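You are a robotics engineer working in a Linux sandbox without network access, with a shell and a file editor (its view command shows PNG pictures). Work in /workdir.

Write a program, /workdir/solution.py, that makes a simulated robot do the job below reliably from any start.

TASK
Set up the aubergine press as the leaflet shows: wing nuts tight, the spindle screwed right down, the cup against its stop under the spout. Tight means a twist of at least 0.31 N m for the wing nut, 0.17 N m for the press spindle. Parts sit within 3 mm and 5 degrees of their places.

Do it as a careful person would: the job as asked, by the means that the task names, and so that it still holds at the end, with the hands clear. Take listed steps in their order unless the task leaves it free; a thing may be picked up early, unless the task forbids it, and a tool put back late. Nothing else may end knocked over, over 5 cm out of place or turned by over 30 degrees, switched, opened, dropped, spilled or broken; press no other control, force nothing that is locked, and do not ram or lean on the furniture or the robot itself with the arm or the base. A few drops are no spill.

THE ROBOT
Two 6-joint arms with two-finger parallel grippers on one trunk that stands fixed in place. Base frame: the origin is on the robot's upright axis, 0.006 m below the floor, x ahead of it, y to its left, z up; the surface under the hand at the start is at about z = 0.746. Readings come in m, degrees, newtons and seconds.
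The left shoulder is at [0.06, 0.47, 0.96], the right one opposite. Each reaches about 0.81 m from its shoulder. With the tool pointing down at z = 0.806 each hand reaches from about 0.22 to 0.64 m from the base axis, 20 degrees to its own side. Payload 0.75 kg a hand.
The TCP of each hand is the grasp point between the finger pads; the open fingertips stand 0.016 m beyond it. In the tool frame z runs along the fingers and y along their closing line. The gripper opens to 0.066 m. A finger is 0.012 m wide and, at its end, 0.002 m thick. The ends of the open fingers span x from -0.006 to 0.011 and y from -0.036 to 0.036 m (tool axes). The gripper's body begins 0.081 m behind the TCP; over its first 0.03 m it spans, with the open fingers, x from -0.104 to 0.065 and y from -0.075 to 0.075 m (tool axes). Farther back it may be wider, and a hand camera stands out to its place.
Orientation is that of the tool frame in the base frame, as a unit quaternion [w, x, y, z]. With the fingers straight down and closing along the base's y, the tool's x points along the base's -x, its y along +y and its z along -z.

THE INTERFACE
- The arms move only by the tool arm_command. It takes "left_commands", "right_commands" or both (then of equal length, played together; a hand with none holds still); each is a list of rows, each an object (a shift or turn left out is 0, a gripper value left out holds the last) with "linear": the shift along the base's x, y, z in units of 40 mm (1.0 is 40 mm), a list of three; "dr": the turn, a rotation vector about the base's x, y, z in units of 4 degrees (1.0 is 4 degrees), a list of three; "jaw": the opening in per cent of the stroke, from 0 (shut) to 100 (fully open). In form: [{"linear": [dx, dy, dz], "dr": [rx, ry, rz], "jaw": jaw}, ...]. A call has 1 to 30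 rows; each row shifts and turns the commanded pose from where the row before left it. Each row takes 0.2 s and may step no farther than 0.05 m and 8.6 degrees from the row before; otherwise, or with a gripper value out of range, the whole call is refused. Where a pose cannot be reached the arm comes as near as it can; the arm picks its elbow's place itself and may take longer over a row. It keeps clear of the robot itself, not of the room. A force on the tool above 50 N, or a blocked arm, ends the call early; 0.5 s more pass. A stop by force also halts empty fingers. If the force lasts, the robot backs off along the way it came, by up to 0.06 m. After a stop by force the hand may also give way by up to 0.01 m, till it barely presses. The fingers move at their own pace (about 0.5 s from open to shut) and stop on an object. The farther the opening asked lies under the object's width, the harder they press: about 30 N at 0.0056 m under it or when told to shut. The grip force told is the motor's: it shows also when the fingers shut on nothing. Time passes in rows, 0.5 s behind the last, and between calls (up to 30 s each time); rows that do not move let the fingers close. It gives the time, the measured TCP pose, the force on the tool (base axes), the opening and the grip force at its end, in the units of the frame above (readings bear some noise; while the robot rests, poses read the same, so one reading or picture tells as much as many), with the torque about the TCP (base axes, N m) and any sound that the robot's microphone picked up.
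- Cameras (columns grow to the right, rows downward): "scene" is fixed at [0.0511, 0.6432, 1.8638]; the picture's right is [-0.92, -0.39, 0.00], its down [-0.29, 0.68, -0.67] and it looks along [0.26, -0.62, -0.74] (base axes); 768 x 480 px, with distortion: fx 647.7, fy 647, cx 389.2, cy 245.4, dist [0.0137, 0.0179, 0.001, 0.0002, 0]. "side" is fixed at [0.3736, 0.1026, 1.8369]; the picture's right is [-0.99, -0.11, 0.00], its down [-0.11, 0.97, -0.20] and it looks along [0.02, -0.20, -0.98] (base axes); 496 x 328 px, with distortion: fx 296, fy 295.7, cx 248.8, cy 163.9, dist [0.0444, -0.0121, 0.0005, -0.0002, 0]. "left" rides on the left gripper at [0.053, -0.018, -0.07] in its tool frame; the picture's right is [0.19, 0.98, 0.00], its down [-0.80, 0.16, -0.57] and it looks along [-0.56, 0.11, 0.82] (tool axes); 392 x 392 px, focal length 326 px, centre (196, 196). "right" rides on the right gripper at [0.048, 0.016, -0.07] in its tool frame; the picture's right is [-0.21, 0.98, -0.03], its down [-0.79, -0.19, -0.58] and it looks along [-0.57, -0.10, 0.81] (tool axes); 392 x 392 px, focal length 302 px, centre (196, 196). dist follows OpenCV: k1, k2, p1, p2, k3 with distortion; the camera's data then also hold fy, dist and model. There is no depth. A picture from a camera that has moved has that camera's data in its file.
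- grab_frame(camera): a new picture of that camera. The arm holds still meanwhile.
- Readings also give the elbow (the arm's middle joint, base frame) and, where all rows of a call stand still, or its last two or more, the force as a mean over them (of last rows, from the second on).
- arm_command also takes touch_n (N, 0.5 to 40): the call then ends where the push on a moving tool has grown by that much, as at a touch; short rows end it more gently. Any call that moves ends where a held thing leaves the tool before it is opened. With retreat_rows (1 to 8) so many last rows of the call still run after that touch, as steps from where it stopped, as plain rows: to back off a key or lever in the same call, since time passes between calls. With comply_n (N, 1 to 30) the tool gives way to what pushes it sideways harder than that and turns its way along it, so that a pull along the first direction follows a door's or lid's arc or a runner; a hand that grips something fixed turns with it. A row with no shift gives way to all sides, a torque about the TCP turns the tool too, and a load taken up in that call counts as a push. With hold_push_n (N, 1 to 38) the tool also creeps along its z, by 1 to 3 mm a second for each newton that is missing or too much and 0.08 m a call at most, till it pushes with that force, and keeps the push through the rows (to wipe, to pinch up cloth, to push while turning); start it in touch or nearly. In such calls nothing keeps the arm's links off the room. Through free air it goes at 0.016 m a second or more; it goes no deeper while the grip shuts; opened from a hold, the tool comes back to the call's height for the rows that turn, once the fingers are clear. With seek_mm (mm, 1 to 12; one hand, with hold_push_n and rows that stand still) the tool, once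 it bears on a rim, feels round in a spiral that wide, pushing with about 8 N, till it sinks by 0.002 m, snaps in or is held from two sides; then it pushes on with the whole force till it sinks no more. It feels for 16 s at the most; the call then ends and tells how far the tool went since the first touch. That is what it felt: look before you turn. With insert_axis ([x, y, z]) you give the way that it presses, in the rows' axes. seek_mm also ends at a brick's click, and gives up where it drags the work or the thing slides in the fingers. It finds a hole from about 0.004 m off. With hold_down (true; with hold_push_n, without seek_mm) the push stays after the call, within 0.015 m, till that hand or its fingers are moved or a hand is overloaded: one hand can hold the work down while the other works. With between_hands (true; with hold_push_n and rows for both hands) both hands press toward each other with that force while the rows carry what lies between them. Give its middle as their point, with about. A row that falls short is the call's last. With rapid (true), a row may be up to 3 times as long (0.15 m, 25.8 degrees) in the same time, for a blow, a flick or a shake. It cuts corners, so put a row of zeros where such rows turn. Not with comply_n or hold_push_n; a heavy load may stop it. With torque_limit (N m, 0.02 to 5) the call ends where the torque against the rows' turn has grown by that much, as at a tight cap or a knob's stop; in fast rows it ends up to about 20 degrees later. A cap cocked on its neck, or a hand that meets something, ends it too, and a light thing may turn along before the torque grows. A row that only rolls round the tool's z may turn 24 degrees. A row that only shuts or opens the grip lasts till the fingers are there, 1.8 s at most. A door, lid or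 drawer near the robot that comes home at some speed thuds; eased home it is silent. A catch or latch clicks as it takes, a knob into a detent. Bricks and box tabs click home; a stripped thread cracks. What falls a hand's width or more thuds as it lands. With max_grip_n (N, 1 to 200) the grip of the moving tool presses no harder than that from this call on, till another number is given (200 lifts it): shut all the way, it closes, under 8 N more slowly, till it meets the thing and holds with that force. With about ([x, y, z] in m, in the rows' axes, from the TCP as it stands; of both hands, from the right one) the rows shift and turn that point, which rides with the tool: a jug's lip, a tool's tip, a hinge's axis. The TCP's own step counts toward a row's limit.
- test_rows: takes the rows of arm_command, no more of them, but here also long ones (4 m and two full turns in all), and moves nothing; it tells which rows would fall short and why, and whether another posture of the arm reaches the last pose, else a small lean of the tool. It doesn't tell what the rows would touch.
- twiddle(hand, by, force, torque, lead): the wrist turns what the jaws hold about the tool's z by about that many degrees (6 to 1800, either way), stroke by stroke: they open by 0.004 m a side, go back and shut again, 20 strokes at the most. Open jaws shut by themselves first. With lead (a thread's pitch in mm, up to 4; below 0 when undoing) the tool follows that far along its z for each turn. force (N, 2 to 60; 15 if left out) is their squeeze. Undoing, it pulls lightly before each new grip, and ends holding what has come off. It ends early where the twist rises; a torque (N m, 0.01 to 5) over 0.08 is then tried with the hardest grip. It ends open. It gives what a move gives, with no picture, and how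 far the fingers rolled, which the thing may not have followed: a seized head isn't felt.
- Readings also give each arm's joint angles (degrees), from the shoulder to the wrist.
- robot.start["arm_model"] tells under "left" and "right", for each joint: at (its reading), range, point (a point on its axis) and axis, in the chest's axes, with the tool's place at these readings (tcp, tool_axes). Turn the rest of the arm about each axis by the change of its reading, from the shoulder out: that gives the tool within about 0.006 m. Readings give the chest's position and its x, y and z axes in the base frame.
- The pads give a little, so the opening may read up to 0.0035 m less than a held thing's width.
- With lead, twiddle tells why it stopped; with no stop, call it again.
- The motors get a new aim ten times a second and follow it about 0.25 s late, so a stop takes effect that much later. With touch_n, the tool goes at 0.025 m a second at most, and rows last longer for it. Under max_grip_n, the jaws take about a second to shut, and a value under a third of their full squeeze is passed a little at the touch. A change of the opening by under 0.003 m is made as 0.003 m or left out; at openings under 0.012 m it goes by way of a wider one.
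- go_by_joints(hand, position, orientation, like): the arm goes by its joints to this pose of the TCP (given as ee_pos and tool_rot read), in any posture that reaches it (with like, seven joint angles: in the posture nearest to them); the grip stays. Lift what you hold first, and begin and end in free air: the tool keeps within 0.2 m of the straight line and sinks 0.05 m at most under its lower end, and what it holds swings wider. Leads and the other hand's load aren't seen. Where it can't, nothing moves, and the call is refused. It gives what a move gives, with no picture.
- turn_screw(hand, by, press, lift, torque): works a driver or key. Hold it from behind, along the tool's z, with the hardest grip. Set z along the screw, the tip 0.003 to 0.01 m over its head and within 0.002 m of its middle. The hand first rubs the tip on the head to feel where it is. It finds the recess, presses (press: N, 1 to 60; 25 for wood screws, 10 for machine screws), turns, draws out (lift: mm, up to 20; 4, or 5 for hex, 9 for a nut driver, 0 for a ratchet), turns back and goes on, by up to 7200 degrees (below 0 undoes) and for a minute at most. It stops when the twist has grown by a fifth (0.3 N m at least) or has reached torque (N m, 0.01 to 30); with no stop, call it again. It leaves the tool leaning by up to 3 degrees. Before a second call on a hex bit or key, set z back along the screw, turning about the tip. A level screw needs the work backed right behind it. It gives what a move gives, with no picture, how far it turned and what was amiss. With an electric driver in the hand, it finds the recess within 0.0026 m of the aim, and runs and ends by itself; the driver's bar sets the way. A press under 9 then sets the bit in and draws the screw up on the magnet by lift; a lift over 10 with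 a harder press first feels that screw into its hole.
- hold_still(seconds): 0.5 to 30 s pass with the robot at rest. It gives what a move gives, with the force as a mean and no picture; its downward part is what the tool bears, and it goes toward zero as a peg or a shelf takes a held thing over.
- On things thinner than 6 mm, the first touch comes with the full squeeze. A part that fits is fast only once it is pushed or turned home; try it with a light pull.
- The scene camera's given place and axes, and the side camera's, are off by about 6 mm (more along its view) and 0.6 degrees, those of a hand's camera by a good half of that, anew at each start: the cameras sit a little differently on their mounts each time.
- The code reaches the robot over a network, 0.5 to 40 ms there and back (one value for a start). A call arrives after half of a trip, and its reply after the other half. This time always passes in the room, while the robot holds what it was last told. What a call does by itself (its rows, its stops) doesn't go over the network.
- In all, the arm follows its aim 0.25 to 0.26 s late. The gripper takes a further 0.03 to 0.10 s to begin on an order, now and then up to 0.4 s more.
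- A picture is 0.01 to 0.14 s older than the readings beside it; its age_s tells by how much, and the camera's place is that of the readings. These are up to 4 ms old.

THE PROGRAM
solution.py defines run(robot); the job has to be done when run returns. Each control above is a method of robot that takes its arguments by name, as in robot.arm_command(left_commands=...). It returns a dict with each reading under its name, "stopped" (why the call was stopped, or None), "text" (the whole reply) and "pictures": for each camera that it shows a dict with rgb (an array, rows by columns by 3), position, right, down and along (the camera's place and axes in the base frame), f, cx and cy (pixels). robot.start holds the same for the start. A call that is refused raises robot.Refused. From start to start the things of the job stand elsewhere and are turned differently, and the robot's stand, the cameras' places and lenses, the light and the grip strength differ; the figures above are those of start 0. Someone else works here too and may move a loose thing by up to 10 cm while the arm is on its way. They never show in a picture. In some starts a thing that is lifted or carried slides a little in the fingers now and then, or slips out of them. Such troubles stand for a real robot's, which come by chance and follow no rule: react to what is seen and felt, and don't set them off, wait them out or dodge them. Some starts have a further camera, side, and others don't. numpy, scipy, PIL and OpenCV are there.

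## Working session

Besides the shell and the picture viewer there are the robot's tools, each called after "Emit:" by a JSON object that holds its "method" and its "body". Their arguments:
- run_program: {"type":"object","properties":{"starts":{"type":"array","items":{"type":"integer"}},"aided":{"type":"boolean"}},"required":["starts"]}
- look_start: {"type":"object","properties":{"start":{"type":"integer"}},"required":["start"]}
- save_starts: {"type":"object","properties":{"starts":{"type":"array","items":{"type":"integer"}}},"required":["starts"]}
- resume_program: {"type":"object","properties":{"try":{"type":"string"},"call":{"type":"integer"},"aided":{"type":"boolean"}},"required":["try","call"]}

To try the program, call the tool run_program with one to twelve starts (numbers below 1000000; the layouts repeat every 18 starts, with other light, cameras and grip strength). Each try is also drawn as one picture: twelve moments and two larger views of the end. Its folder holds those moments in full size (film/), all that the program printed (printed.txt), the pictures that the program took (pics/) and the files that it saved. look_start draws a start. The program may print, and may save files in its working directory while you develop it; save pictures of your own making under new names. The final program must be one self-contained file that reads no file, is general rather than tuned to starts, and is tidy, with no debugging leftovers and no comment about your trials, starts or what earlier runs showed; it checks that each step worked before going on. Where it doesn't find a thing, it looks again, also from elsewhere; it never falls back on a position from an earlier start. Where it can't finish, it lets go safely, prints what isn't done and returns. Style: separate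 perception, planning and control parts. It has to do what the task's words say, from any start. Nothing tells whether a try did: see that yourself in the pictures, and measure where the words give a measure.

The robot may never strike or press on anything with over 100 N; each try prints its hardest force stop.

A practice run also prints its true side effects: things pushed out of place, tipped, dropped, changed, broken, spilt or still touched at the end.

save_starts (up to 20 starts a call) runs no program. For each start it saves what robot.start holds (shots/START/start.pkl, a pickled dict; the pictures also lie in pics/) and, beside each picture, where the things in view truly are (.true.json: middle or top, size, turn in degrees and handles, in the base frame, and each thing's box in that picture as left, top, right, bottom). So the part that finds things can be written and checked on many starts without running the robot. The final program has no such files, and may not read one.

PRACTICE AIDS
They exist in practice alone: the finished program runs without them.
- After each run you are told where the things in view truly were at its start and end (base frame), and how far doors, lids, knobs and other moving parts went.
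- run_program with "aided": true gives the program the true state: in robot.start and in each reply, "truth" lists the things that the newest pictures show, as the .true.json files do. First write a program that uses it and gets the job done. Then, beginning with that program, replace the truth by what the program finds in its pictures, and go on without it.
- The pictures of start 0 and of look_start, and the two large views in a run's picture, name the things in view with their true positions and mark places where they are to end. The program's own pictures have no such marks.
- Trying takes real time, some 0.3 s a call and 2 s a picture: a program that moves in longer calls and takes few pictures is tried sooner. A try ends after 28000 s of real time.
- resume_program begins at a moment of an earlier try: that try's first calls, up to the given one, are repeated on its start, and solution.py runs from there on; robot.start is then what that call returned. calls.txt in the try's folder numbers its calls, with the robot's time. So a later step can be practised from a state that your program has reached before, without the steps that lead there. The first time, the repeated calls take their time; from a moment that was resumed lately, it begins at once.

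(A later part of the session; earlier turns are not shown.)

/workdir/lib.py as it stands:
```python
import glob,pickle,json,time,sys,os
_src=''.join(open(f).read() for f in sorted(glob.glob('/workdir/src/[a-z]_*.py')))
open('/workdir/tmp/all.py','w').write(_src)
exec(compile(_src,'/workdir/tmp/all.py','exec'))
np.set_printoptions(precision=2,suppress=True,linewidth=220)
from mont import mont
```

View /workdir/runs/037_start126/film.png

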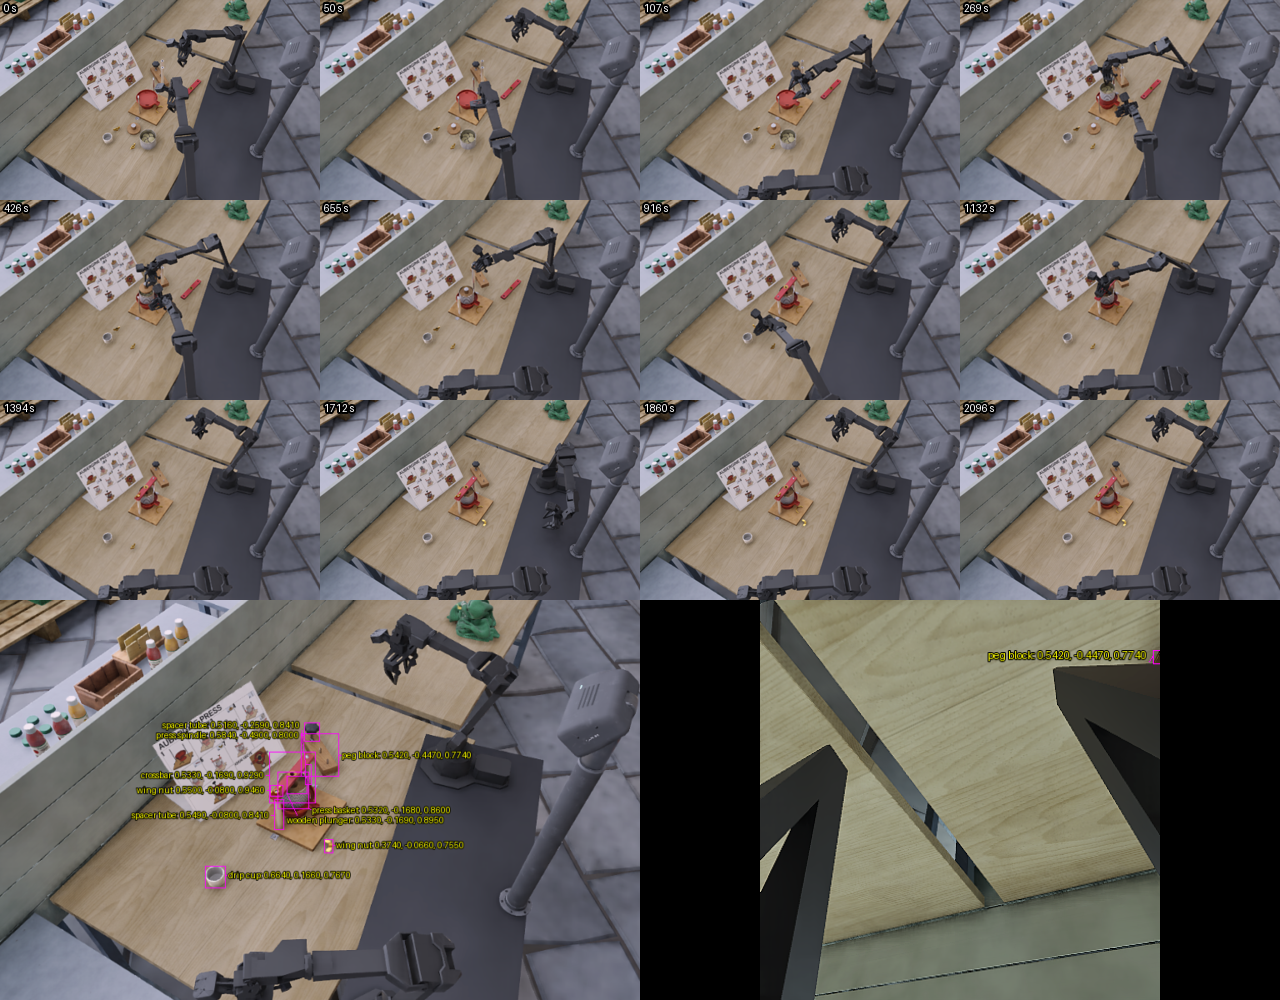

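```bash
cd /workdir && ls runs/037_start126 runs/037_start126/film | head -40; grep -n -i "thud\|left the\|leaves\|slip" runs/037_start126/calls.txt | head; tail -150 runs/037_start126/calls.txt | cut -c1-200 | head -150; cat tmp/pp.py
```

```text
runs/037_start126:
calls.txt
film
film.png
pics
printed.txt
solution.py

runs/037_start126/film:
00_0s.png
01_50s.png
02_107s.png
03_269s.png
04_426s.png
05_655s.png
06_916s.png
07_1132s.png
08_1394s.png
09_1712s.png
10_1860s.png
11_2096s.png
1017 1787.4 s arm_command
1018 1787.4 s grab_frame
1019 1790.3 s arm_command
1020 1790.3 s grab_frame
1021 1793.8 s arm_command
1022 1793.8 s grab_frame
1023 1797.6 s arm_command
1024 1797.6 s grab_frame
1025 1801.1 s arm_command
1026 1801.1 s grab_frame
1027 1804.6 s arm_command
1028 1804.6 s grab_frame
1029 1808.9 s arm_command
1030 1808.9 s grab_frame
1031 1812.5 s arm_command
1032 1812.5 s grab_frame
1033 1816.6 s arm_command
1034 1816.6 s grab_frame
1035 1823.1 s arm_command
1036 1823.8 s arm_command
1037 1830.3 s arm_command
1038 1836.1 s arm_command
1039 1836.2 s grab_frame
1040 1841.9 s arm_command
1041 1841.9 s grab_frame
1042 1847.8 s arm_command
1043 1847.8 s grab_frame
1044 1847.8 s grab_frame
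1045 1847.9 s grab_frame
1046 1855.3 s arm_command
1047 1860.0 s arm_command
1048 1860.0 s grab_frame
1049 1860.0 s grab_frame
1050 1863.2 s arm_command
1051 1863.2 s grab_frame
1052 1866.7 s arm_command
1053 1866.7 s grab_frame
1054 1869.8 s arm_command
1055 1869.8 s grab_frame
1056 1873.3 s arm_command
1057 1873.3 s grab_frame
1058 1876.2 s arm_command
1059 1876.2 s grab_frame
1060 1879.8 s arm_command
1061 1879.8 s grab_frame
1062 1883.5 s arm_command
1063 1883.5 s grab_frame
1064 1887.0 s arm_command
1065 1887.0 s grab_frame
1066 1890.5 s arm_command
1067 1890.5 s grab_frame
1068 1894.9 s arm_command
1069 1894.9 s grab_frame
1070 1898.4 s arm_command
1071 1898.4 s grab_frame
1072 1902.5 s arm_command
1073 1902.5 s grab_frame
1074 1909.0 s arm_command
1075 1909.8 s arm_command
1076 1912.9 s arm_command
1077 1912.9 s grab_frame
1078 1916.4 s arm_command
1079 1916.4 s grab_frame
1080 1919.5 s arm_command
1081 1919.5 s grab_frame
1082 1922.8 s arm_command
1083 1922.8 s grab_frame
1084 1925.8 s arm_command
1085 1925.8 s grab_frame
1086 1929.3 s arm_command
1087 1929.3 s grab_frame
1088 1933.0 s arm_command
1089 1933.0 s grab_frame
1090 1936.5 s arm_command
1091 1936.5 s grab_frame
1092 1940.1 s arm_command
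1093 1940.1 s grab_frame
1094 1944.4 s arm_command
1095 1944.4 s grab_frame
1096 1947.9 s arm_command
1097 1947.9 s grab_frame
1098 1952.0 s arm_command
1099 1952.0 s grab_frame
1100 1958.6 s arm_command
1101 1959.3 s arm_command
1102 1966.8 s arm_command
1103 1972.7 s arm_command
1104 1972.7 s grab_frame
1105 1978.4 s arm_command
1106 1978.4 s grab_frame
1107 1984.1 s arm_command
1108 1984.1 s grab_frame
1109 1984.1 s grab_frame
1110 1984.1 s grab_frame
1111 1991.5 s arm_command
1112 1996.3 s arm_command
1113 1996.3 s grab_frame
1114 1996.3 s grab_frame
1115 1999.4 s arm_command
1116 1999.4 s grab_frame
1117 2002.9 s arm_command
1118 2002.9 s grab_frame
1119 2006.1 s arm_command
1120 2006.1 s grab_frame
1121 2009.6 s arm_command
1122 2009.6 s grab_frame
1123 2012.5 s arm_command
1124 2012.5 s grab_frame
1125 2016.0 s arm_command
1126 2016.0 s grab_frame
1127 2019.8 s arm_command
1128 2019.8 s grab_frame
1129 2023.3 s arm_command
1130 2023.3 s grab_frame
1131 2026.9 s arm_command
1132 2026.9 s grab_frame
1133 2031.2 s arm_command
1134 2031.2 s grab_frame
1135 2034.8 s arm_command
1136 2034.8 s grab_frame
1137 2038.9 s arm_command
1138 2038.9 s grab_frame
1139 2045.4 s arm_command
1140 2046.1 s arm_command
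1141 2049.3 s arm_command
1142 2049.3 s grab_frame
1143 2052.8 s arm_command
1144 2052.8 s grab_frame
1145 2055.9 s arm_command
1146 2055.9 s grab_frame
1147 2059.2 s arm_command
1148 2059.2 s grab_frame
1149 2062.2 s arm_command
1150 2062.2 s grab_frame
1151 2065.7 s arm_command
1152 2065.7 s grab_frame
1153 2069.4 s arm_command
1154 2069.4 s grab_frame
1155 2072.9 s arm_command
1156 2072.9 s grab_frame
1157 2076.4 s arm_command
1158 2076.5 s grab_frame
1159 2080.8 s arm_command
1160 2080.8 s grab_frame
1161 2084.3 s arm_command
1162 2084.3 s grab_frame
1163 2088.4 s arm_command
1164 2088.4 s grab_frame
1165 2095.0 s arm_command
1166 2095.7 s arm_command
from lib import *
d,a,b=sys.argv[1],int(sys.argv[2]),int(sys.argv[3])
fs=sorted(glob.glob(f'runs/{d}/pics/*.png'),key=lambda f:int(os.path.basename(f).split('_')[0]))
fs=[f for f in fs if not os.path.basename(f).startswith('000')]
ns=[int(l.split()[0]) for l in open(f'runs/{d}/calls.txt') if 'grab_frame' in l]
print(len(fs),len(ns))
sel=[(n,f) for n,f in zip(ns,fs) if a<=n<=b]
mont([cv2.resize(cv2.imread(f),(392,392)) for n,f in sel],sys.argv[4] if len(sys.argv)>4 else 'tmp/a.png',4,1.0,['%d %s'%(n,os.path.basename(f)) for n,f in sel])
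```

```bash
cd /workdir && awk '$2>1230 && $2<1520' runs/037_start126/calls.txt | cut -c1-120 | awk '{printf "%s %s %s | ", $1,$2,substr($4,1,4)} NR%8==0{print ""}'; echo; head -5 runs/037_start126/calls.txt
```

```text
661 1230.1 arm_ | 662 1231.0 arm_ | 663 1231.9 arm_ | 664 1232.8 arm_ | 665 1233.7 arm_ | 666 1234.7 arm_ | 667 1235.6 arm_ | 668 1236.5 arm_ | 
669 1237.4 arm_ | 670 1238.3 arm_ | 671 1239.2 arm_ | 672 1240.0 go_b | 673 1241.7 arm_ | 674 1243.6 arm_ | 675 1243.6 grab | 676 1245.4 arm_ | 
677 1246.1 go_b | 678 1248.0 arm_ | 679 1248.9 arm_ | 680 1249.8 arm_ | 681 1250.8 arm_ | 682 1251.9 arm_ | 683 1252.8 arm_ | 684 1253.7 arm_ | 
685 1254.6 arm_ | 686 1255.5 arm_ | 687 1256.4 arm_ | 688 1257.5 arm_ | 689 1258.3 go_b | 690 1260.0 arm_ | 691 1261.9 arm_ | 692 1261.9 grab | 
693 1263.7 arm_ | 694 1264.5 go_b | 695 1266.4 arm_ | 696 1267.3 arm_ | 697 1268.2 arm_ | 698 1269.1 arm_ | 699 1270.0 arm_ | 700 1270.9 arm_ | 
701 1271.8 arm_ | 702 1272.8 arm_ | 703 1273.7 arm_ | 704 1274.6 arm_ | 705 1275.5 arm_ | 706 1276.2 go_b | 707 1277.9 arm_ | 708 1279.8 arm_ | 
709 1279.8 grab | 710 1281.6 arm_ | 711 1282.4 go_b | 712 1284.5 arm_ | 713 1285.4 arm_ | 714 1286.3 arm_ | 715 1287.2 arm_ | 716 1288.1 arm_ | 
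717 1289.0 arm_ | 718 1290.0 arm_ | 719 1290.9 arm_ | 720 1291.8 arm_ | 721 1292.7 arm_ | 722 1293.4 go_b | 723 1295.1 arm_ | 724 1297.0 arm_ | 
725 1297.1 grab | 726 1298.8 arm_ | 727 1299.6 go_b | 728 1301.7 arm_ | 729 1302.6 arm_ | 730 1303.5 arm_ | 731 1304.4 arm_ | 732 1305.3 arm_ | 
733 1306.2 arm_ | 734 1307.2 arm_ | 735 1308.1 arm_ | 736 1309.0 arm_ | 737 1309.9 arm_ | 738 1310.8 arm_ | 739 1311.5 go_b | 740 1313.2 arm_ | 
741 1315.2 arm_ | 742 1315.2 grab | 743 1316.9 arm_ | 744 1317.7 go_b | 745 1319.6 arm_ | 746 1320.5 arm_ | 747 1321.4 arm_ | 748 1322.3 arm_ | 
749 1323.2 arm_ | 750 1324.2 arm_ | 751 1325.1 arm_ | 752 1326.0 arm_ | 753 1326.9 arm_ | 754 1327.8 arm_ | 755 1328.7 arm_ | 756 1329.5 go_b | 
757 1331.2 arm_ | 758 1333.1 arm_ | 759 1333.1 grab | 760 1334.9 arm_ | 761 1335.6 go_b | 762 1337.5 arm_ | 763 1338.4 arm_ | 764 1339.3 arm_ | 
765 1340.2 arm_ | 766 1341.2 arm_ | 767 1342.1 arm_ | 768 1343.0 arm_ | 769 1343.9 arm_ | 770 1344.8 arm_ | 771 1345.7 arm_ | 772 1346.7 arm_ | 
773 1347.4 go_b | 774 1349.1 arm_ | 775 1351.0 arm_ | 776 1351.0 grab | 777 1352.8 arm_ | 778 1353.5 go_b | 779 1355.5 arm_ | 780 1356.4 arm_ | 
781 1357.3 arm_ | 782 1358.2 arm_ | 783 1359.1 arm_ | 784 1360.0 arm_ | 785 1360.9 arm_ | 786 1361.8 arm_ | 787 1362.8 arm_ | 788 1363.7 arm_ | 
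789 1364.6 arm_ | 790 1365.3 go_b | 791 1367.0 arm_ | 792 1368.9 arm_ | 793 1368.9 grab | 794 1370.7 arm_ | 795 1371.5 go_b | 796 1373.4 arm_ | 
797 1374.3 arm_ | 798 1375.2 arm_ | 799 1376.1 arm_ | 800 1377.0 arm_ | 801 1377.9 arm_ | 802 1378.8 arm_ | 803 1379.8 arm_ | 804 1380.7 arm_ | 
805 1381.6 arm_ | 806 1382.5 arm_ | 807 1383.4 arm_ | 808 1384.3 arm_ | 809 1385.1 go_b | 810 1386.8 arm_ | 811 1388.7 arm_ | 812 1388.7 grab | 
813 1394.3 arm_ | 814 1395.5 arm_ | 815 1401.2 arm_ | 816 1401.2 grab | 817 1403.8 arm_ | 818 1404.6 go_b | 819 1406.5 arm_ | 820 1407.4 arm_ | 
821 1408.3 arm_ | 822 1409.0 go_b | 823 1409.9 arm_ | 824 1410.8 arm_ | 825 1411.8 arm_ | 826 1412.7 arm_ | 827 1413.6 arm_ | 828 1414.5 arm_ | 
829 1415.4 arm_ | 830 1416.3 arm_ | 831 1417.2 arm_ | 832 1418.2 arm_ | 833 1419.1 arm_ | 834 1420.0 arm_ | 835 1420.7 go_b | 836 1423.1 arm_ | 
837 1425.6 arm_ | 838 1426.5 arm_ | 839 1430.1 arm_ | 840 1430.1 grab | 841 1434.6 arm_ | 842 1434.6 grab | 843 1442.7 arm_ | 844 1447.2 arm_ | 
845 1447.2 grab | 846 1452.8 arm_ | 847 1452.8 grab | 848 1454.0 arm_ | 849 1456.1 arm_ | 850 1456.8 go_b | 851 1456.8 grab | 852 1459.2 arm_ | 
853 1460.1 arm_ | 854 1461.0 arm_ | 855 1462.1 arm_ | 856 1464.5 arm_ | 857 1464.5 grab | 858 1470.1 arm_ | 859 1470.8 go_b | 860 1470.8 grab | 
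861 1477.5 arm_ | 862 1477.5 grab | 863 1484.7 arm_ | 864 1485.8 arm_ | 865 1485.8 grab | 866 1492.4 arm_ | 867 1495.1 arm_ | 868 1497.1 arm_ | 
869 1497.9 go_b | 870 1498.8 arm_ | 871 1499.7 arm_ | 872 1500.6 arm_ | 873 1501.5 arm_ | 874 1502.4 arm_ | 875 1503.3 arm_ | 876 1504.3 arm_ | 
877 1505.0 go_b | 878 1506.1 arm_ | 879 1507.2 arm_ | 880 1509.6 arm_ | 881 1511.9 arm_ | 882 1519.7 arm_ | 
1 6.5 s arm_command
2 7.9 s arm_command
3 8.6 s go_by_joints
4 14.3 s arm_command
5 15.0 s go_by_joints
```

```bash
cd /workdir && ./py tmp/pp.py 037_start126 843 895
```

```text
267 267
```

View /workdir/tmp/a.png

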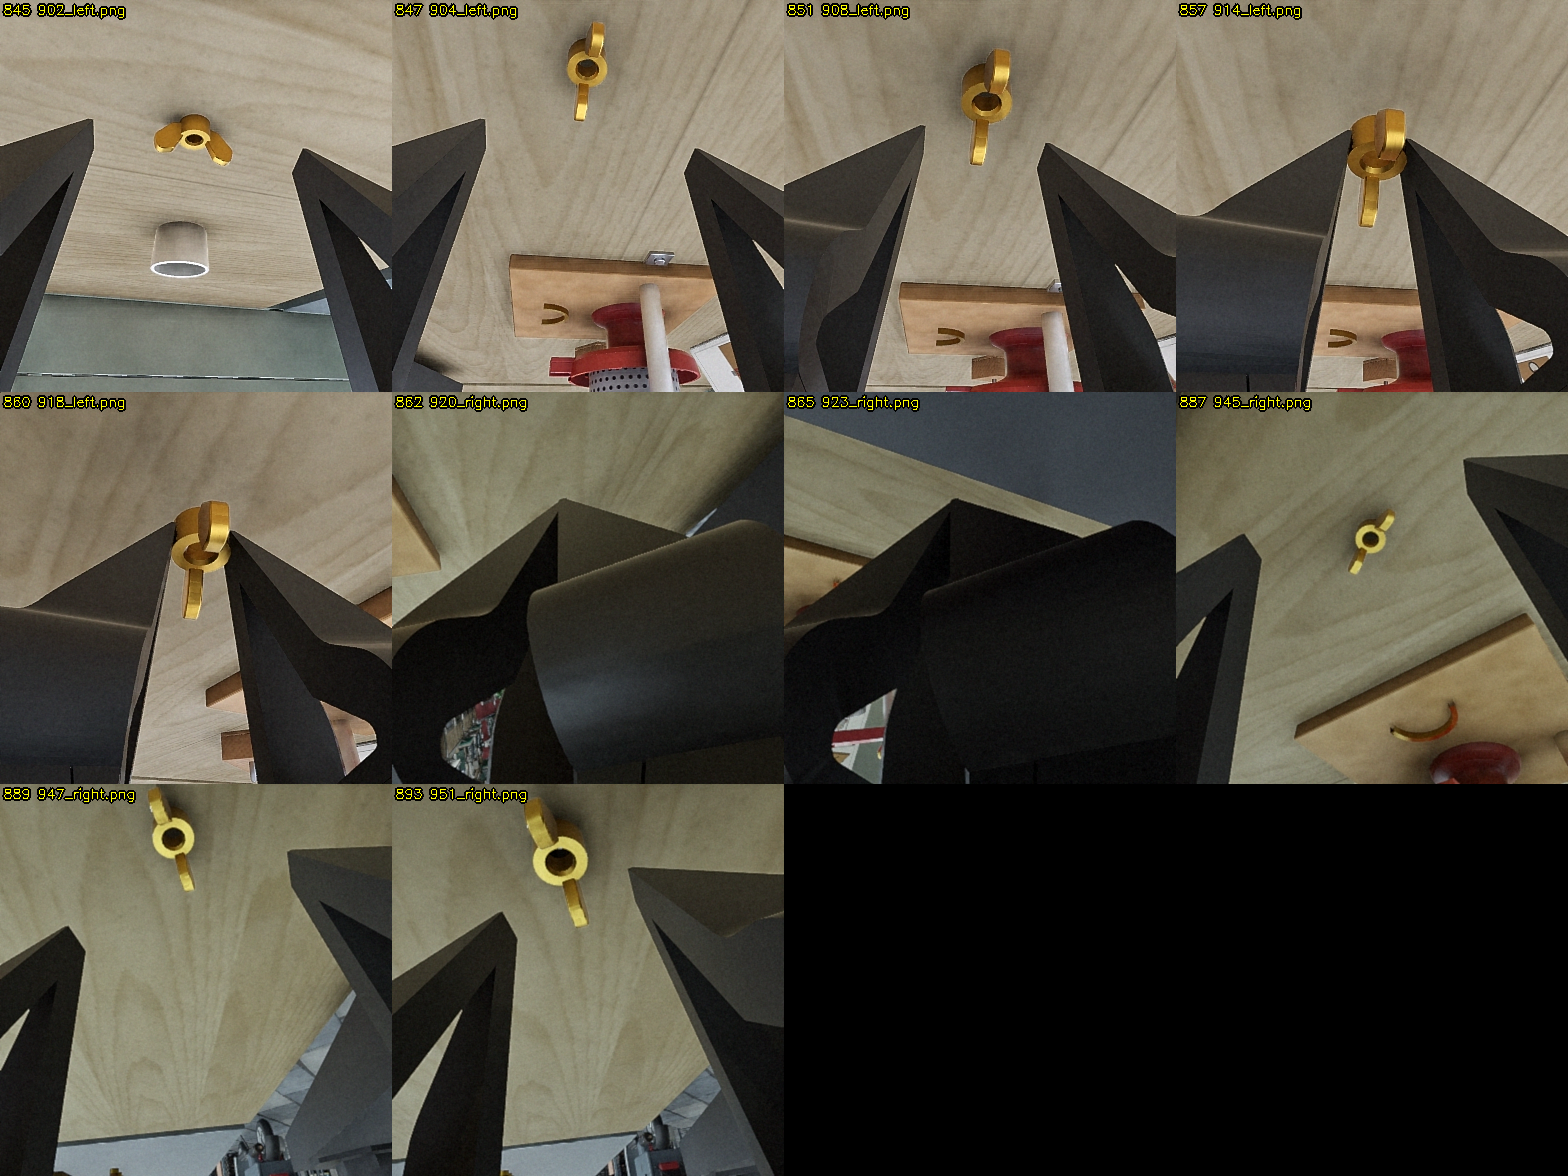

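```bash
cd /workdir && ./py tmp/pp.py 037_start126 892 935;  awk '$1>=885 && $1<940' runs/037_start126/calls.txt | cut -c1-120 | awk '{printf "%s %s %s | ", $1,$2,substr($4,1,4)} NR%8==0{print ""}'
```

```text
267 267
885 1529.4 arm_ | 886 1530.5 arm_ | 887 1530.6 grab | 888 1536.2 arm_ | 889 1536.2 grab | 890 1537.4 arm_ | 891 1539.8 arm_ | 892 1540.5 go_b | 
893 1540.5 grab | 894 1543.0 arm_ | 895 1544.0 arm_ | 896 1545.1 arm_ | 897 1547.6 arm_ | 898 1547.6 grab | 899 1550.1 arm_ | 900 1550.8 go_b | 
901 1551.8 arm_ | 902 1552.5 go_b | 903 1553.6 arm_ | 904 1554.7 arm_ | 905 1556.8 arm_ | 906 1559.1 arm_ | 907 1560.5 arm_ | 908 1564.1 arm_ | 
909 1564.1 grab | 910 1569.8 arm_ | 911 1569.8 grab | 912 1575.2 arm_ | 913 1575.2 grab | 914 1575.2 grab | 915 1575.2 grab | 916 1582.5 arm_ | 
917 1587.8 arm_ | 918 1587.8 grab | 919 1587.8 grab | 920 1591.0 arm_ | 921 1591.0 grab | 922 1594.5 arm_ | 923 1594.5 grab | 924 1597.6 arm_ | 
925 1597.6 grab | 926 1601.1 arm_ | 927 1601.1 grab | 928 1604.0 arm_ | 929 1604.0 grab | 930 1607.6 arm_ | 931 1607.6 grab | 932 1611.3 arm_ | 
933 1611.3 grab | 934 1614.8 arm_ | 935 1614.8 grab | 936 1618.3 arm_ | 937 1618.3 grab | 938 1622.7 arm_ | 939 1622.7 grab | 
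```

View /workdir/tmp/a.png

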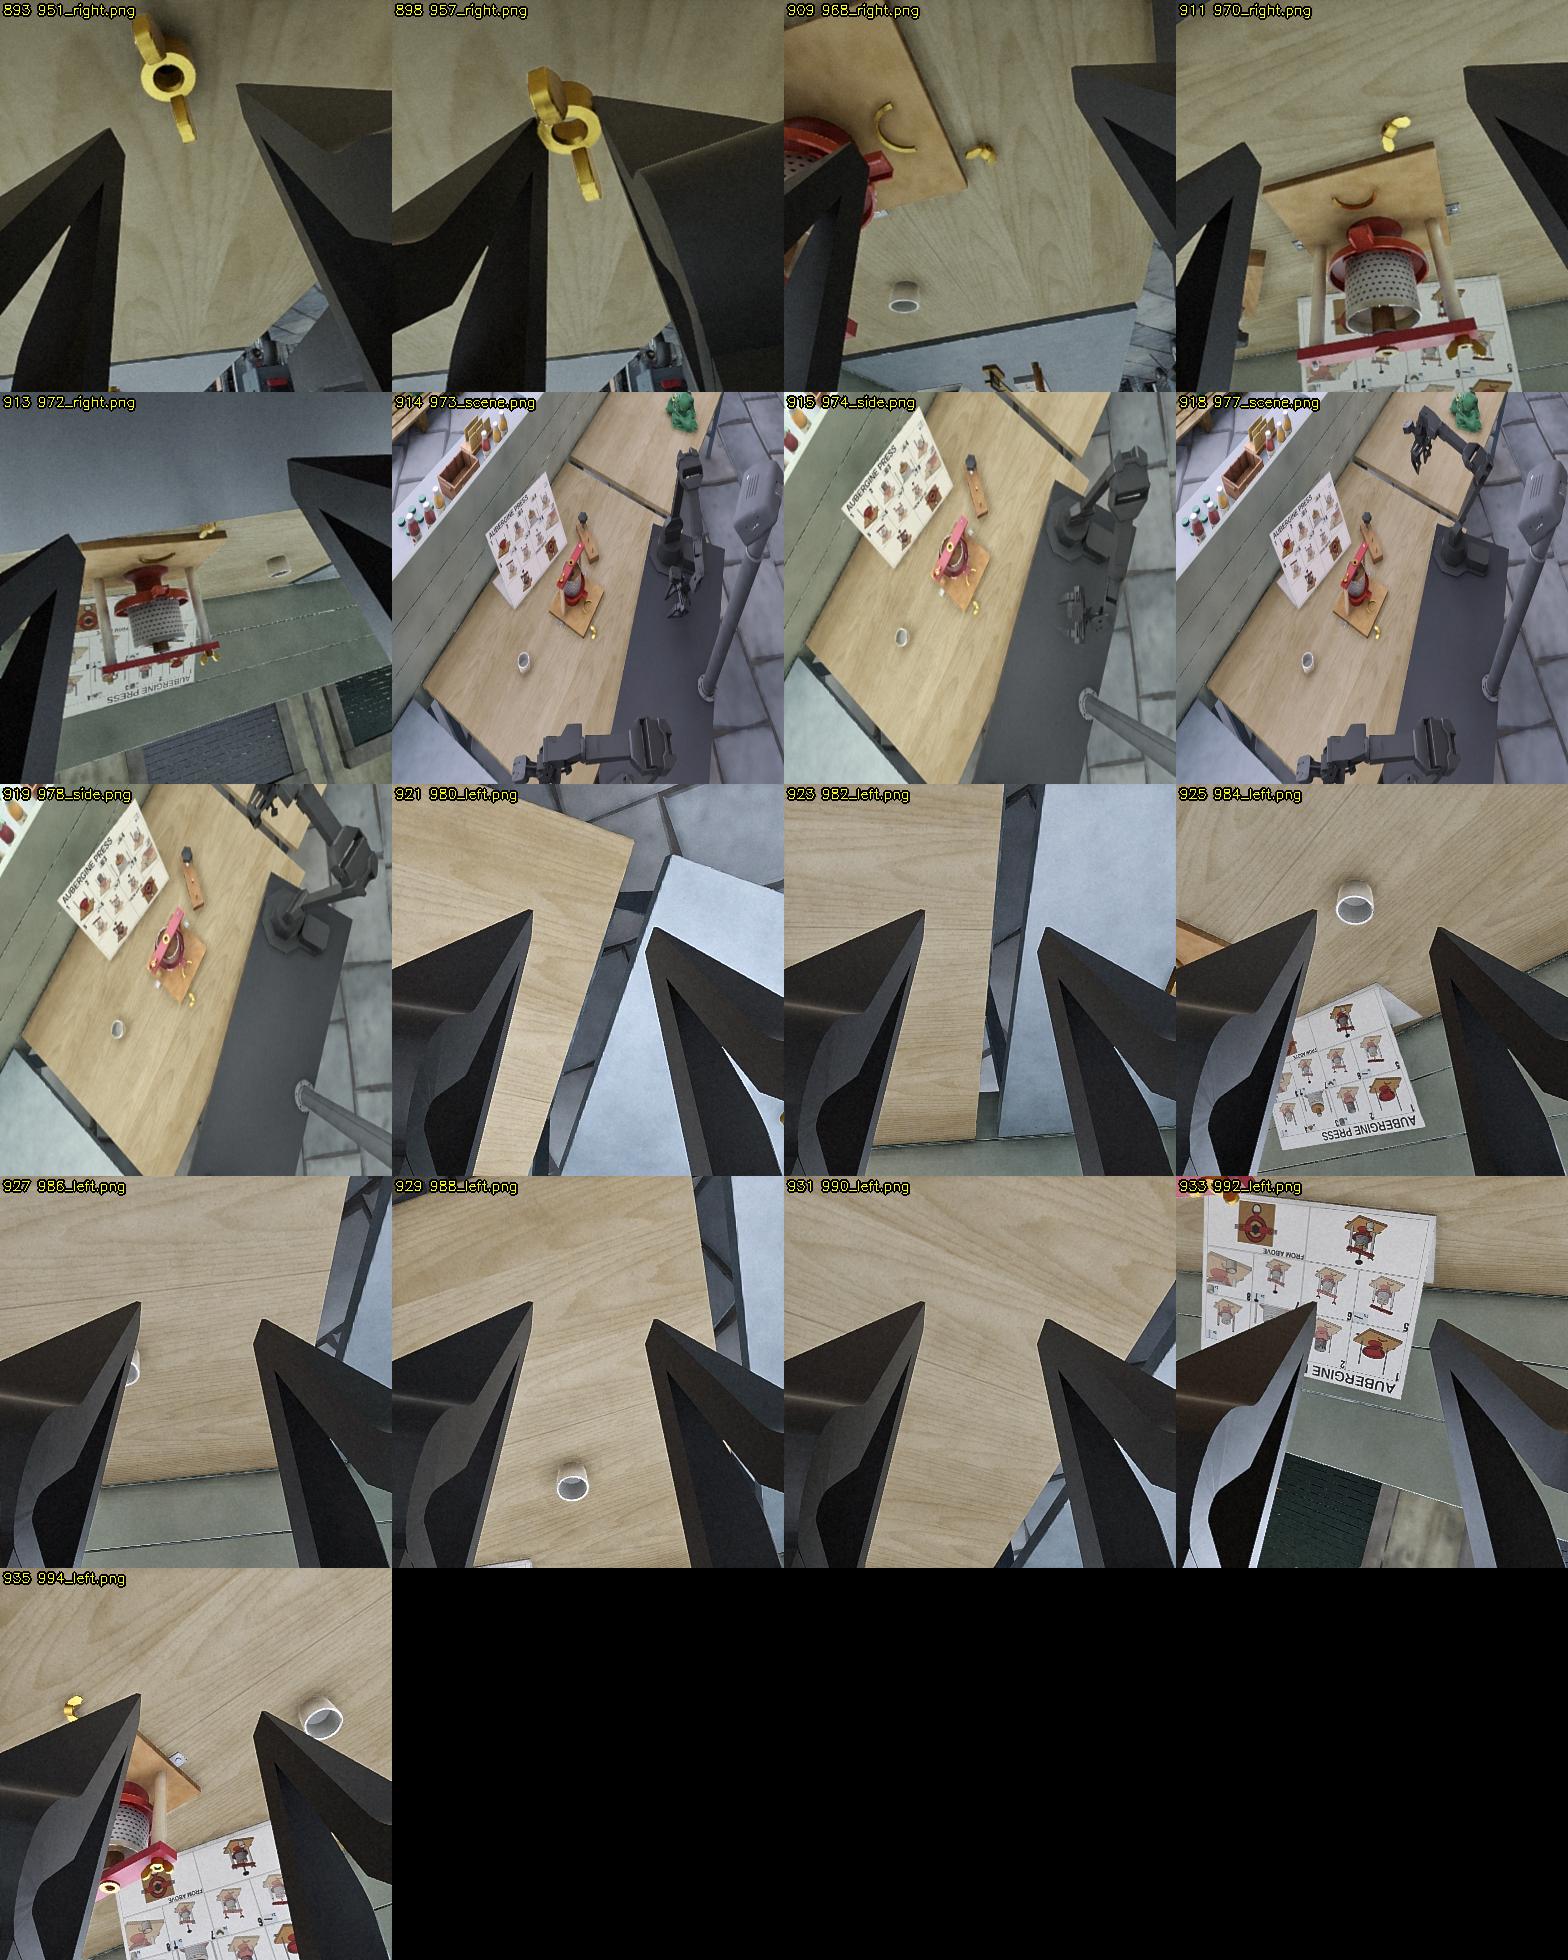

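```bash
cd /workdir && cat src/b_shapes.py; cat exp/drop3.py exp/all.py; cat tmp/fp.py
```

```text
# ======================================================================================
# Shapes (in millimetres, at scale 1; the scale is measured at each start)
# ======================================================================================

def spaced(length):
    """Fractions at which an edge of this length is sampled."""
    count = int(min(max(1.5 * abs(length) ** 0.6, 2), 60))
    return (np.arange(count) + 0.5) / count


class Tube:
    """An upright cylinder. It may have a bore, have six lobes, or be a sector (middle, half width in degrees)."""

    def __init__(self, radius, low, high, bore=0.0, at=(0.0, 0.0), sector=(0, 180), lobes=0.0):
        self.radius, self.low, self.high, self.bore, self.lobes = radius, low, high, bore, lobes
        self.at = np.array([*at, 0.0])
        self.middle, self.half = np.radians(sector)
        points, tangents = [], []
        for r, z in itertools.product((radius, bore) if bore else (radius,), (low, high)):
            a = self.middle + self.half * (2 * spaced(2 * self.half * r) - 1)
            outward = np.column_stack([np.cos(a), np.sin(a), 0 * a])
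            points.append(self.at + (r + lobes * np.cos(6 * a))[:, None] * outward + z * UP)
            tangents.append(unit(r * np.cross(UP, outward) - 6 * lobes * np.sin(6 * a)[:, None] * outward))
        self.points, self.tangents = np.vstack(points), np.vstack(tangents)
        self.heights = np.outer(low + (high - low) * spaced(high - low), UP)

    def outline(self, eye):
        e = eye - self.at
        graze = math.acos(min(1.0, self.radius / max(math.hypot(e[0], e[1]), 1e-6)))
        flanks = [self.at + self.radius * along(a) + self.heights for a in (bearing(e) - graze, bearing(e) + graze)
                  if abs(wrap(a - self.middle)) <= self.half and not self.lobes]
        return (np.vstack([self.points] + flanks),
                np.vstack([self.tangents, np.tile(UP, (len(flanks) * len(self.heights), 1))]))

    def hides(self, eye, points):
        p, d = points - self.at, eye - points
        a, b = d[:, 0] ** 2 + d[:, 1] ** 2 + 1e-9, p[:, 0] * d[:, 0] + p[:, 1] * d[:, 1]
        nearest = p[:, 0] ** 2 + p[:, 1] ** 2 - b * b / a
        planes = (np.array([[self.low + SKIN], [self.high - SKIN]]) - p[:, 2]) / (d[:, 2] + 1e-9)
        chord = np.sqrt(np.maximum((self.radius - SKIN) ** 2 - nearest, 0) / a)
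        enter = np.maximum(np.maximum(planes.min(0), -b / a - chord), 0)
        leave = np.minimum(np.minimum(planes.max(0), -b / a + chord), 1)
        hidden = enter < leave
        if self.bore:
            walls = [self.distance(points + t[:, None] * d) < -SKIN / 2 for t in (enter, leave)]
            hidden &= walls[0] | walls[1]
        return hidden

    def distance(self, points):
        p = points - self.at
        r = np.hypot(p[..., 0], p[..., 1])
        aside = np.maximum(r - self.radius, self.bore - r) if self.bore else r - self.radius - self.lobes
        if self.half < 3:
            aside = np.maximum(aside, r * (abs(wrap(np.arctan2(p[..., 1], p[..., 0]) - self.middle)) - self.half))
        beyond = np.maximum(self.low - p[..., 2], p[..., 2] - self.high)
        return np.where((aside > 0) & (beyond > 0), np.hypot(aside, beyond), np.maximum(aside, beyond))


class Hull:
    """The convex body that some corners span."""

    def __init__(self, corners):
        corners = np.array(corners, float)
        hull = ConvexHull(corners)
        self.planes = np.unique(hull.equations.round(5), axis=0)
        points, tangents, faces = [], [], []
        for i, neighbours in enumerate(hull.neighbors):
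            for j in neighbours:
                if i < j and hull.equations[i, :3] @ hull.equations[j, :3] < 0.999:
                    a, b = corners[np.intersect1d(hull.simplices[i], hull.simplices[j])]
                    for share in spaced(norm(b - a)):
                        points.append(a + share * (b - a))
                        tangents.append(unit(b - a))
                        faces.append(hull.equations[[i, j]])
        self.points, self.tangents, self.faces = np.array(points), np.array(tangents), np.array(faces)
        self.sharp = (self.faces[:, 0, :3] * self.faces[:, 1, :3]).sum(1) < 0.6

    def outline(self, eye):
        facing = self.faces @ [*eye, 1.0] > 0
        drawn = self.sharp | (facing[:, 0] != facing[:, 1])
        return self.points[drawn], self.tangents[drawn]

    def hides(self, eye, points):
        gap = points @ self.planes[:, :3].T + self.planes[:, 3] + SKIN
        rate = (eye - points) @ self.planes[:, :3].T + 1e-9
        enter = np.where(rate < 0, -gap / rate, 0).max(1, initial=0)
        return enter < np.where(rate > 0, -gap / rate, 1).min(1, initial=1)

    def distance(self, points):
        return (points @ self.planes[:, :3].T + self.planes[:, 3]).max(-1)


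def box(xs, ys, zs):
    return Hull(list(itertools.product(xs, ys, zs)))


def cone(*rings):
    return Hull([1.004 * radius * along(a * DEG) + z * UP for radius, z in rings for a in range(0, 360, 12)])


class Thing:
    """A body made of tubes and hulls, at a pose and a scale."""

    def __init__(self, kind, pose, scale=1.0, solids=None):
        self.kind, self.pose, self.scale = kind, pose, scale
        self.solids = SHAPES[kind] if solids is None else solids

    def at(self, pose, scale=None):
        return Thing(self.kind, pose, scale or self.scale, self.solids)

    def resting(self, floor, tilt):
        """The thing at this tilt, with its lowest point at this height."""
        tilted = self.at(Pose(r=rot_y(tilt) @ rot_z(30 * DEG * (tilt > 0))))
        return tilted.at(tilted.pose.shifted((floor - tilted.surface()[:, 2].min()) * UP))

    @property
    def fallen(self):
        return self.pose.tilt > 20 * DEG

    def point(self, x, y, z):
        return self.pose @ (np.array([x, y, z]) * self.scale * MM)

    def own(self, points):
        return self.pose.local(points) / (self.scale * MM)

    def outline(self, eye):
        """Points and tangents of the edges that an eye at this place sees."""
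        e = self.own(eye)
        points, tangents = map(np.vstack, zip(*(s.outline(e) for s in self.solids)))
        for solid in self.solids:
            seen = ~solid.hides(e, points)
            points, tangents = points[seen], tangents[seen]
        return self.pose @ (points * self.scale * MM), tangents @ self.pose.r.T

    def hides(self, eye, points):
        e, p = self.own(eye), self.own(points)
        return np.any([s.hides(e, p) for s in self.solids], axis=0)

    def distance(self, points):
        p = self.own(points)
        return np.min([s.distance(p) for s in self.solids], axis=0) * self.scale * MM

    def bounds_distance(self, points):
        """A quick figure that the distance is not under."""
        corners, p = np.vstack([s.points for s in self.solids]), self.own(points)
        return (np.maximum(corners.min(0) - p, p - corners.max(0)).max(-1) - 2) * self.scale * MM

    def surface(self):
        """Points on the thing's edges and on its upright faces."""
        layers = [s.points for s in self.solids]
        layers += [level(s.points[::3]) + h for s in self.solids if isinstance(s, Tube) for h in s.heights[1::3]]
        return self.pose @ (np.vstack(layers) * self.scale * MM)


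def press_shape():
    solids = [box((-141.4, 80.4), (-116.1, 116.1), (0, PLATE_TOP)), cone((45, PLATE_TOP), (43, 22), (26, 27)),
              Tube(25.8, 22, 68), cone((68.6, 67.5), (72.6, 86)), Tube(69.6, 85, 86),
              box((-92.9, -69), (-10.4, 10.4), (67.4, 70.5)),
              Tube(31.2, PLATE_TOP, 21.3, 26.7, at=(CUP_PLACE, 0), sector=(0, 90))]
    for s in (-1, 1):
        solids += [Tube(3.7, PLATE_TOP, ROD_TOP, at=(0, s * ROD_OFFSET)),
                   box((-92.9, -70), (s * 10.4, s * 13.0), (67.4, 81.7))]
    return solids


def wing(side):
    profile = ((6.5, 3), (12, 3), (23, 14.5), (21.8, 20), (19, 22.4), (15.5, 22.4), (12.5, 20.5), (6.5, 11))
    return Hull([(side * x, y, z) for x, z in profile for y in (-2.2, 2.2)])


def finger_shape(side, sections):
    return Hull([(x, side * y, z) for z, xs, ys in sections for x in xs for y in ys])


SKIN = 0.15
JAW_STROKE = 0.066
PLATE_TOP, DISH_FLOOR, ROD_TOP, ROD_OFFSET, CUP_PLACE = 15.0, 71.8, 195.4, 91.3, -105.3
TUBE_LENGTH, BAR_TOP, BOSS_TOP = 158.0, 14.1, 18.2
SHAPES = {
    "press": press_shape(),
    "basket": [Tube(48.7, 0, 81, 47.2), Tube(44, 0, 56.4)],
    "plunger": [Tube(43.7, 0, 13), Tube(15.1, 13, 45.7)],
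    "tube": [Tube(10.05, 0, TUBE_LENGTH, 5.9)],
    "crossbar": [box((-109.3, 109.3), (-17.1, 17.1), (0, BAR_TOP)), Tube(14.3, BAR_TOP, BOSS_TOP, 7.6)]
    + [Tube(5.9, BAR_TOP - 1, BAR_TOP, at=(s * ROD_OFFSET, 0)) for s in (-1, 1)],
    "nut": [Tube(9, 0, 11, 5.2), wing(-1), wing(1)],
    "spindle": [Tube(5.8, 0, 70.5), Tube(11.7, 70.5, 78.3), Tube(24.4, 78.3, 94.8, lobes=2.1)],
    "cup": [cone((24.3, 0), (28.6, 40.7)), Tube(25.1, 39.7, 40.7)],
    "block": [box((-101, 101), (-30.4, 30.4), (0, 32.5))],
    "leaflet": [Hull([(x, y, z) for x, z in ((-97, 0), (97, 0), (50, 268)) for y in (-212, 212)])],
    "gripper": [box((-19, 21), (-76, 76), (-106, -77)), box((-32, 28), (-28, 28), (-215, -106)),
                box((-107, -32), (-23, 23), (-146, -89))],
    "link": [Tube(33, -25, 325)],
    "trunk": [box((-300, 183), (-620, 620), (0, 838))] + [Tube(85, 835, 1000, at=(60, s * 470)) for s in (-1, 1)],
}
FINGER_SECTIONS = ((16, (-2, 8.5), (0, 1.5)), (-35, (-13, 19), (3.5, 22)), (-55, (-24, 31), (5.5, 26)),
                   (-80, (-17, 24), (6, 26)))
FINGERS = {s: [finger_shape(s, FINGER_SECTIONS[:2]), finger_shape(s, FINGER_SECTIONS[1:])] for s in (-1, 1)}
_ga=_Robot.__getattr__
DROP=dict(todo={},rnd=None)
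def _ga2(s,name):
    f=_ga(s,name)
    if name!='arm_command': return f
    def g(**k):
        j=DEV['job']; st=[x.name for x in traceback.extract_stack()]
        for hand in list(j.scene.held):
            nm=j.origins[hand][0]; key=hand+'_commands'
            if DROP['todo'].get(nm) and key in k and 'insert' in st and 'move' in st:
                DROP['todo'][nm]-=1
                i=min(int(DROP['rnd'].integers(*DROP.get('rows',(2,11)))),len(k[key])-3); rows=[dict(r) for r in k[key][:i+3]]; rows[i]['jaw']=100.0
                r=f(**{**k,key:rows}); say('DROPPED',nm,'row',i)
                return {**r,'stopped':'the held thing left the tool'}
        return f(**k)
    return g
_Robot.__getattr__=_ga2
def experiment(j):
    DROP['rnd']=np.random.default_rng(int(j.link.reply['pictures']['scene']['rgb'].sum())); DROP['rows']=(3,10)
    DROP['todo']={'spindle':1}
    try:
        j.get_ready()
        j.work(); print('DONE')
    finally:
        j.clear_hands()
        import resource
        j.view('scene'); say('clock %.0f'%j.link.reply['clock'],'rss',resource.getrusage(resource.RUSAGE_SELF).ru_maxrss//1024)
def experiment(j):
    try:
        j.get_ready()
        for n,t in j.scene.things.items(): say(n,t.pose.p/MM,'%.1f %.3f'%(t.pose.yaw/DEG,t.scale))
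        j.work(); print('DONE')
    finally:
        j.clear_hands()
        j.view('scene'); say('clock %.0f'%j.link.reply['clock'])
from tmp.fd import *
import lib
lib.say=lambda *a:None
def staged(R,n,name):
    p=R.planner(n); sc=p.scene; sc.things.pop('real bar',None)
    for st in STEPS:
        if st.name==name: break
        sc.things[st.name]=sc.things[st.name].at(place_of(st,sc).poses[0])
    return p,st
def report(p,st,tag):
    t0=time.time(); cost,leg,spare=p.carry(st.name,place_of(st,p.scene)); t=p.scene.things[st.name]
    s='%s %s mid %s yaw %.0f: cost %.2f %.0f s'%(tag,st.name,(mid(t)/MM).round(),bearing(t.pose.r[:,2])/DEG,cost,time.time()-t0)
    if cost<math.inf:
        h=leg.hold; a,b=leg.start@h.tool,leg.goal@h.tool
        s+=' %s %s z%d L %.0f take lean %.0f cant %.0f put lean %.0f'%('RELAY' if spare else '',h.hand,h.grip.point[2],math.degrees(math.atan2(-h.tool.r[2,0],-h.tool.r[2,2])),180-a.tilt/DEG,a.r[2,1]/DEG,180-b.tilt/DEG)
        s+=' q %s -> %s'%(np.degrees(p.rig.joints(h.hand,a)).round(),np.degrees(p.rig.joints(h.hand,b)).round())
    print(s,flush=True); return cost,leg,spare
if __name__=='__main__':
    for d,n,name,t in pickle.load(open('tmp/fl1.pkl','rb'))+pickle.load(open('tmp/fl2.pkl','rb')):
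        R=Run(d); p,st=staged(R,n,name); p.scene.things[name]=Thing(t[0],Pose(t[1],t[2]),t[3]); report(p,st,d[-7:])
```

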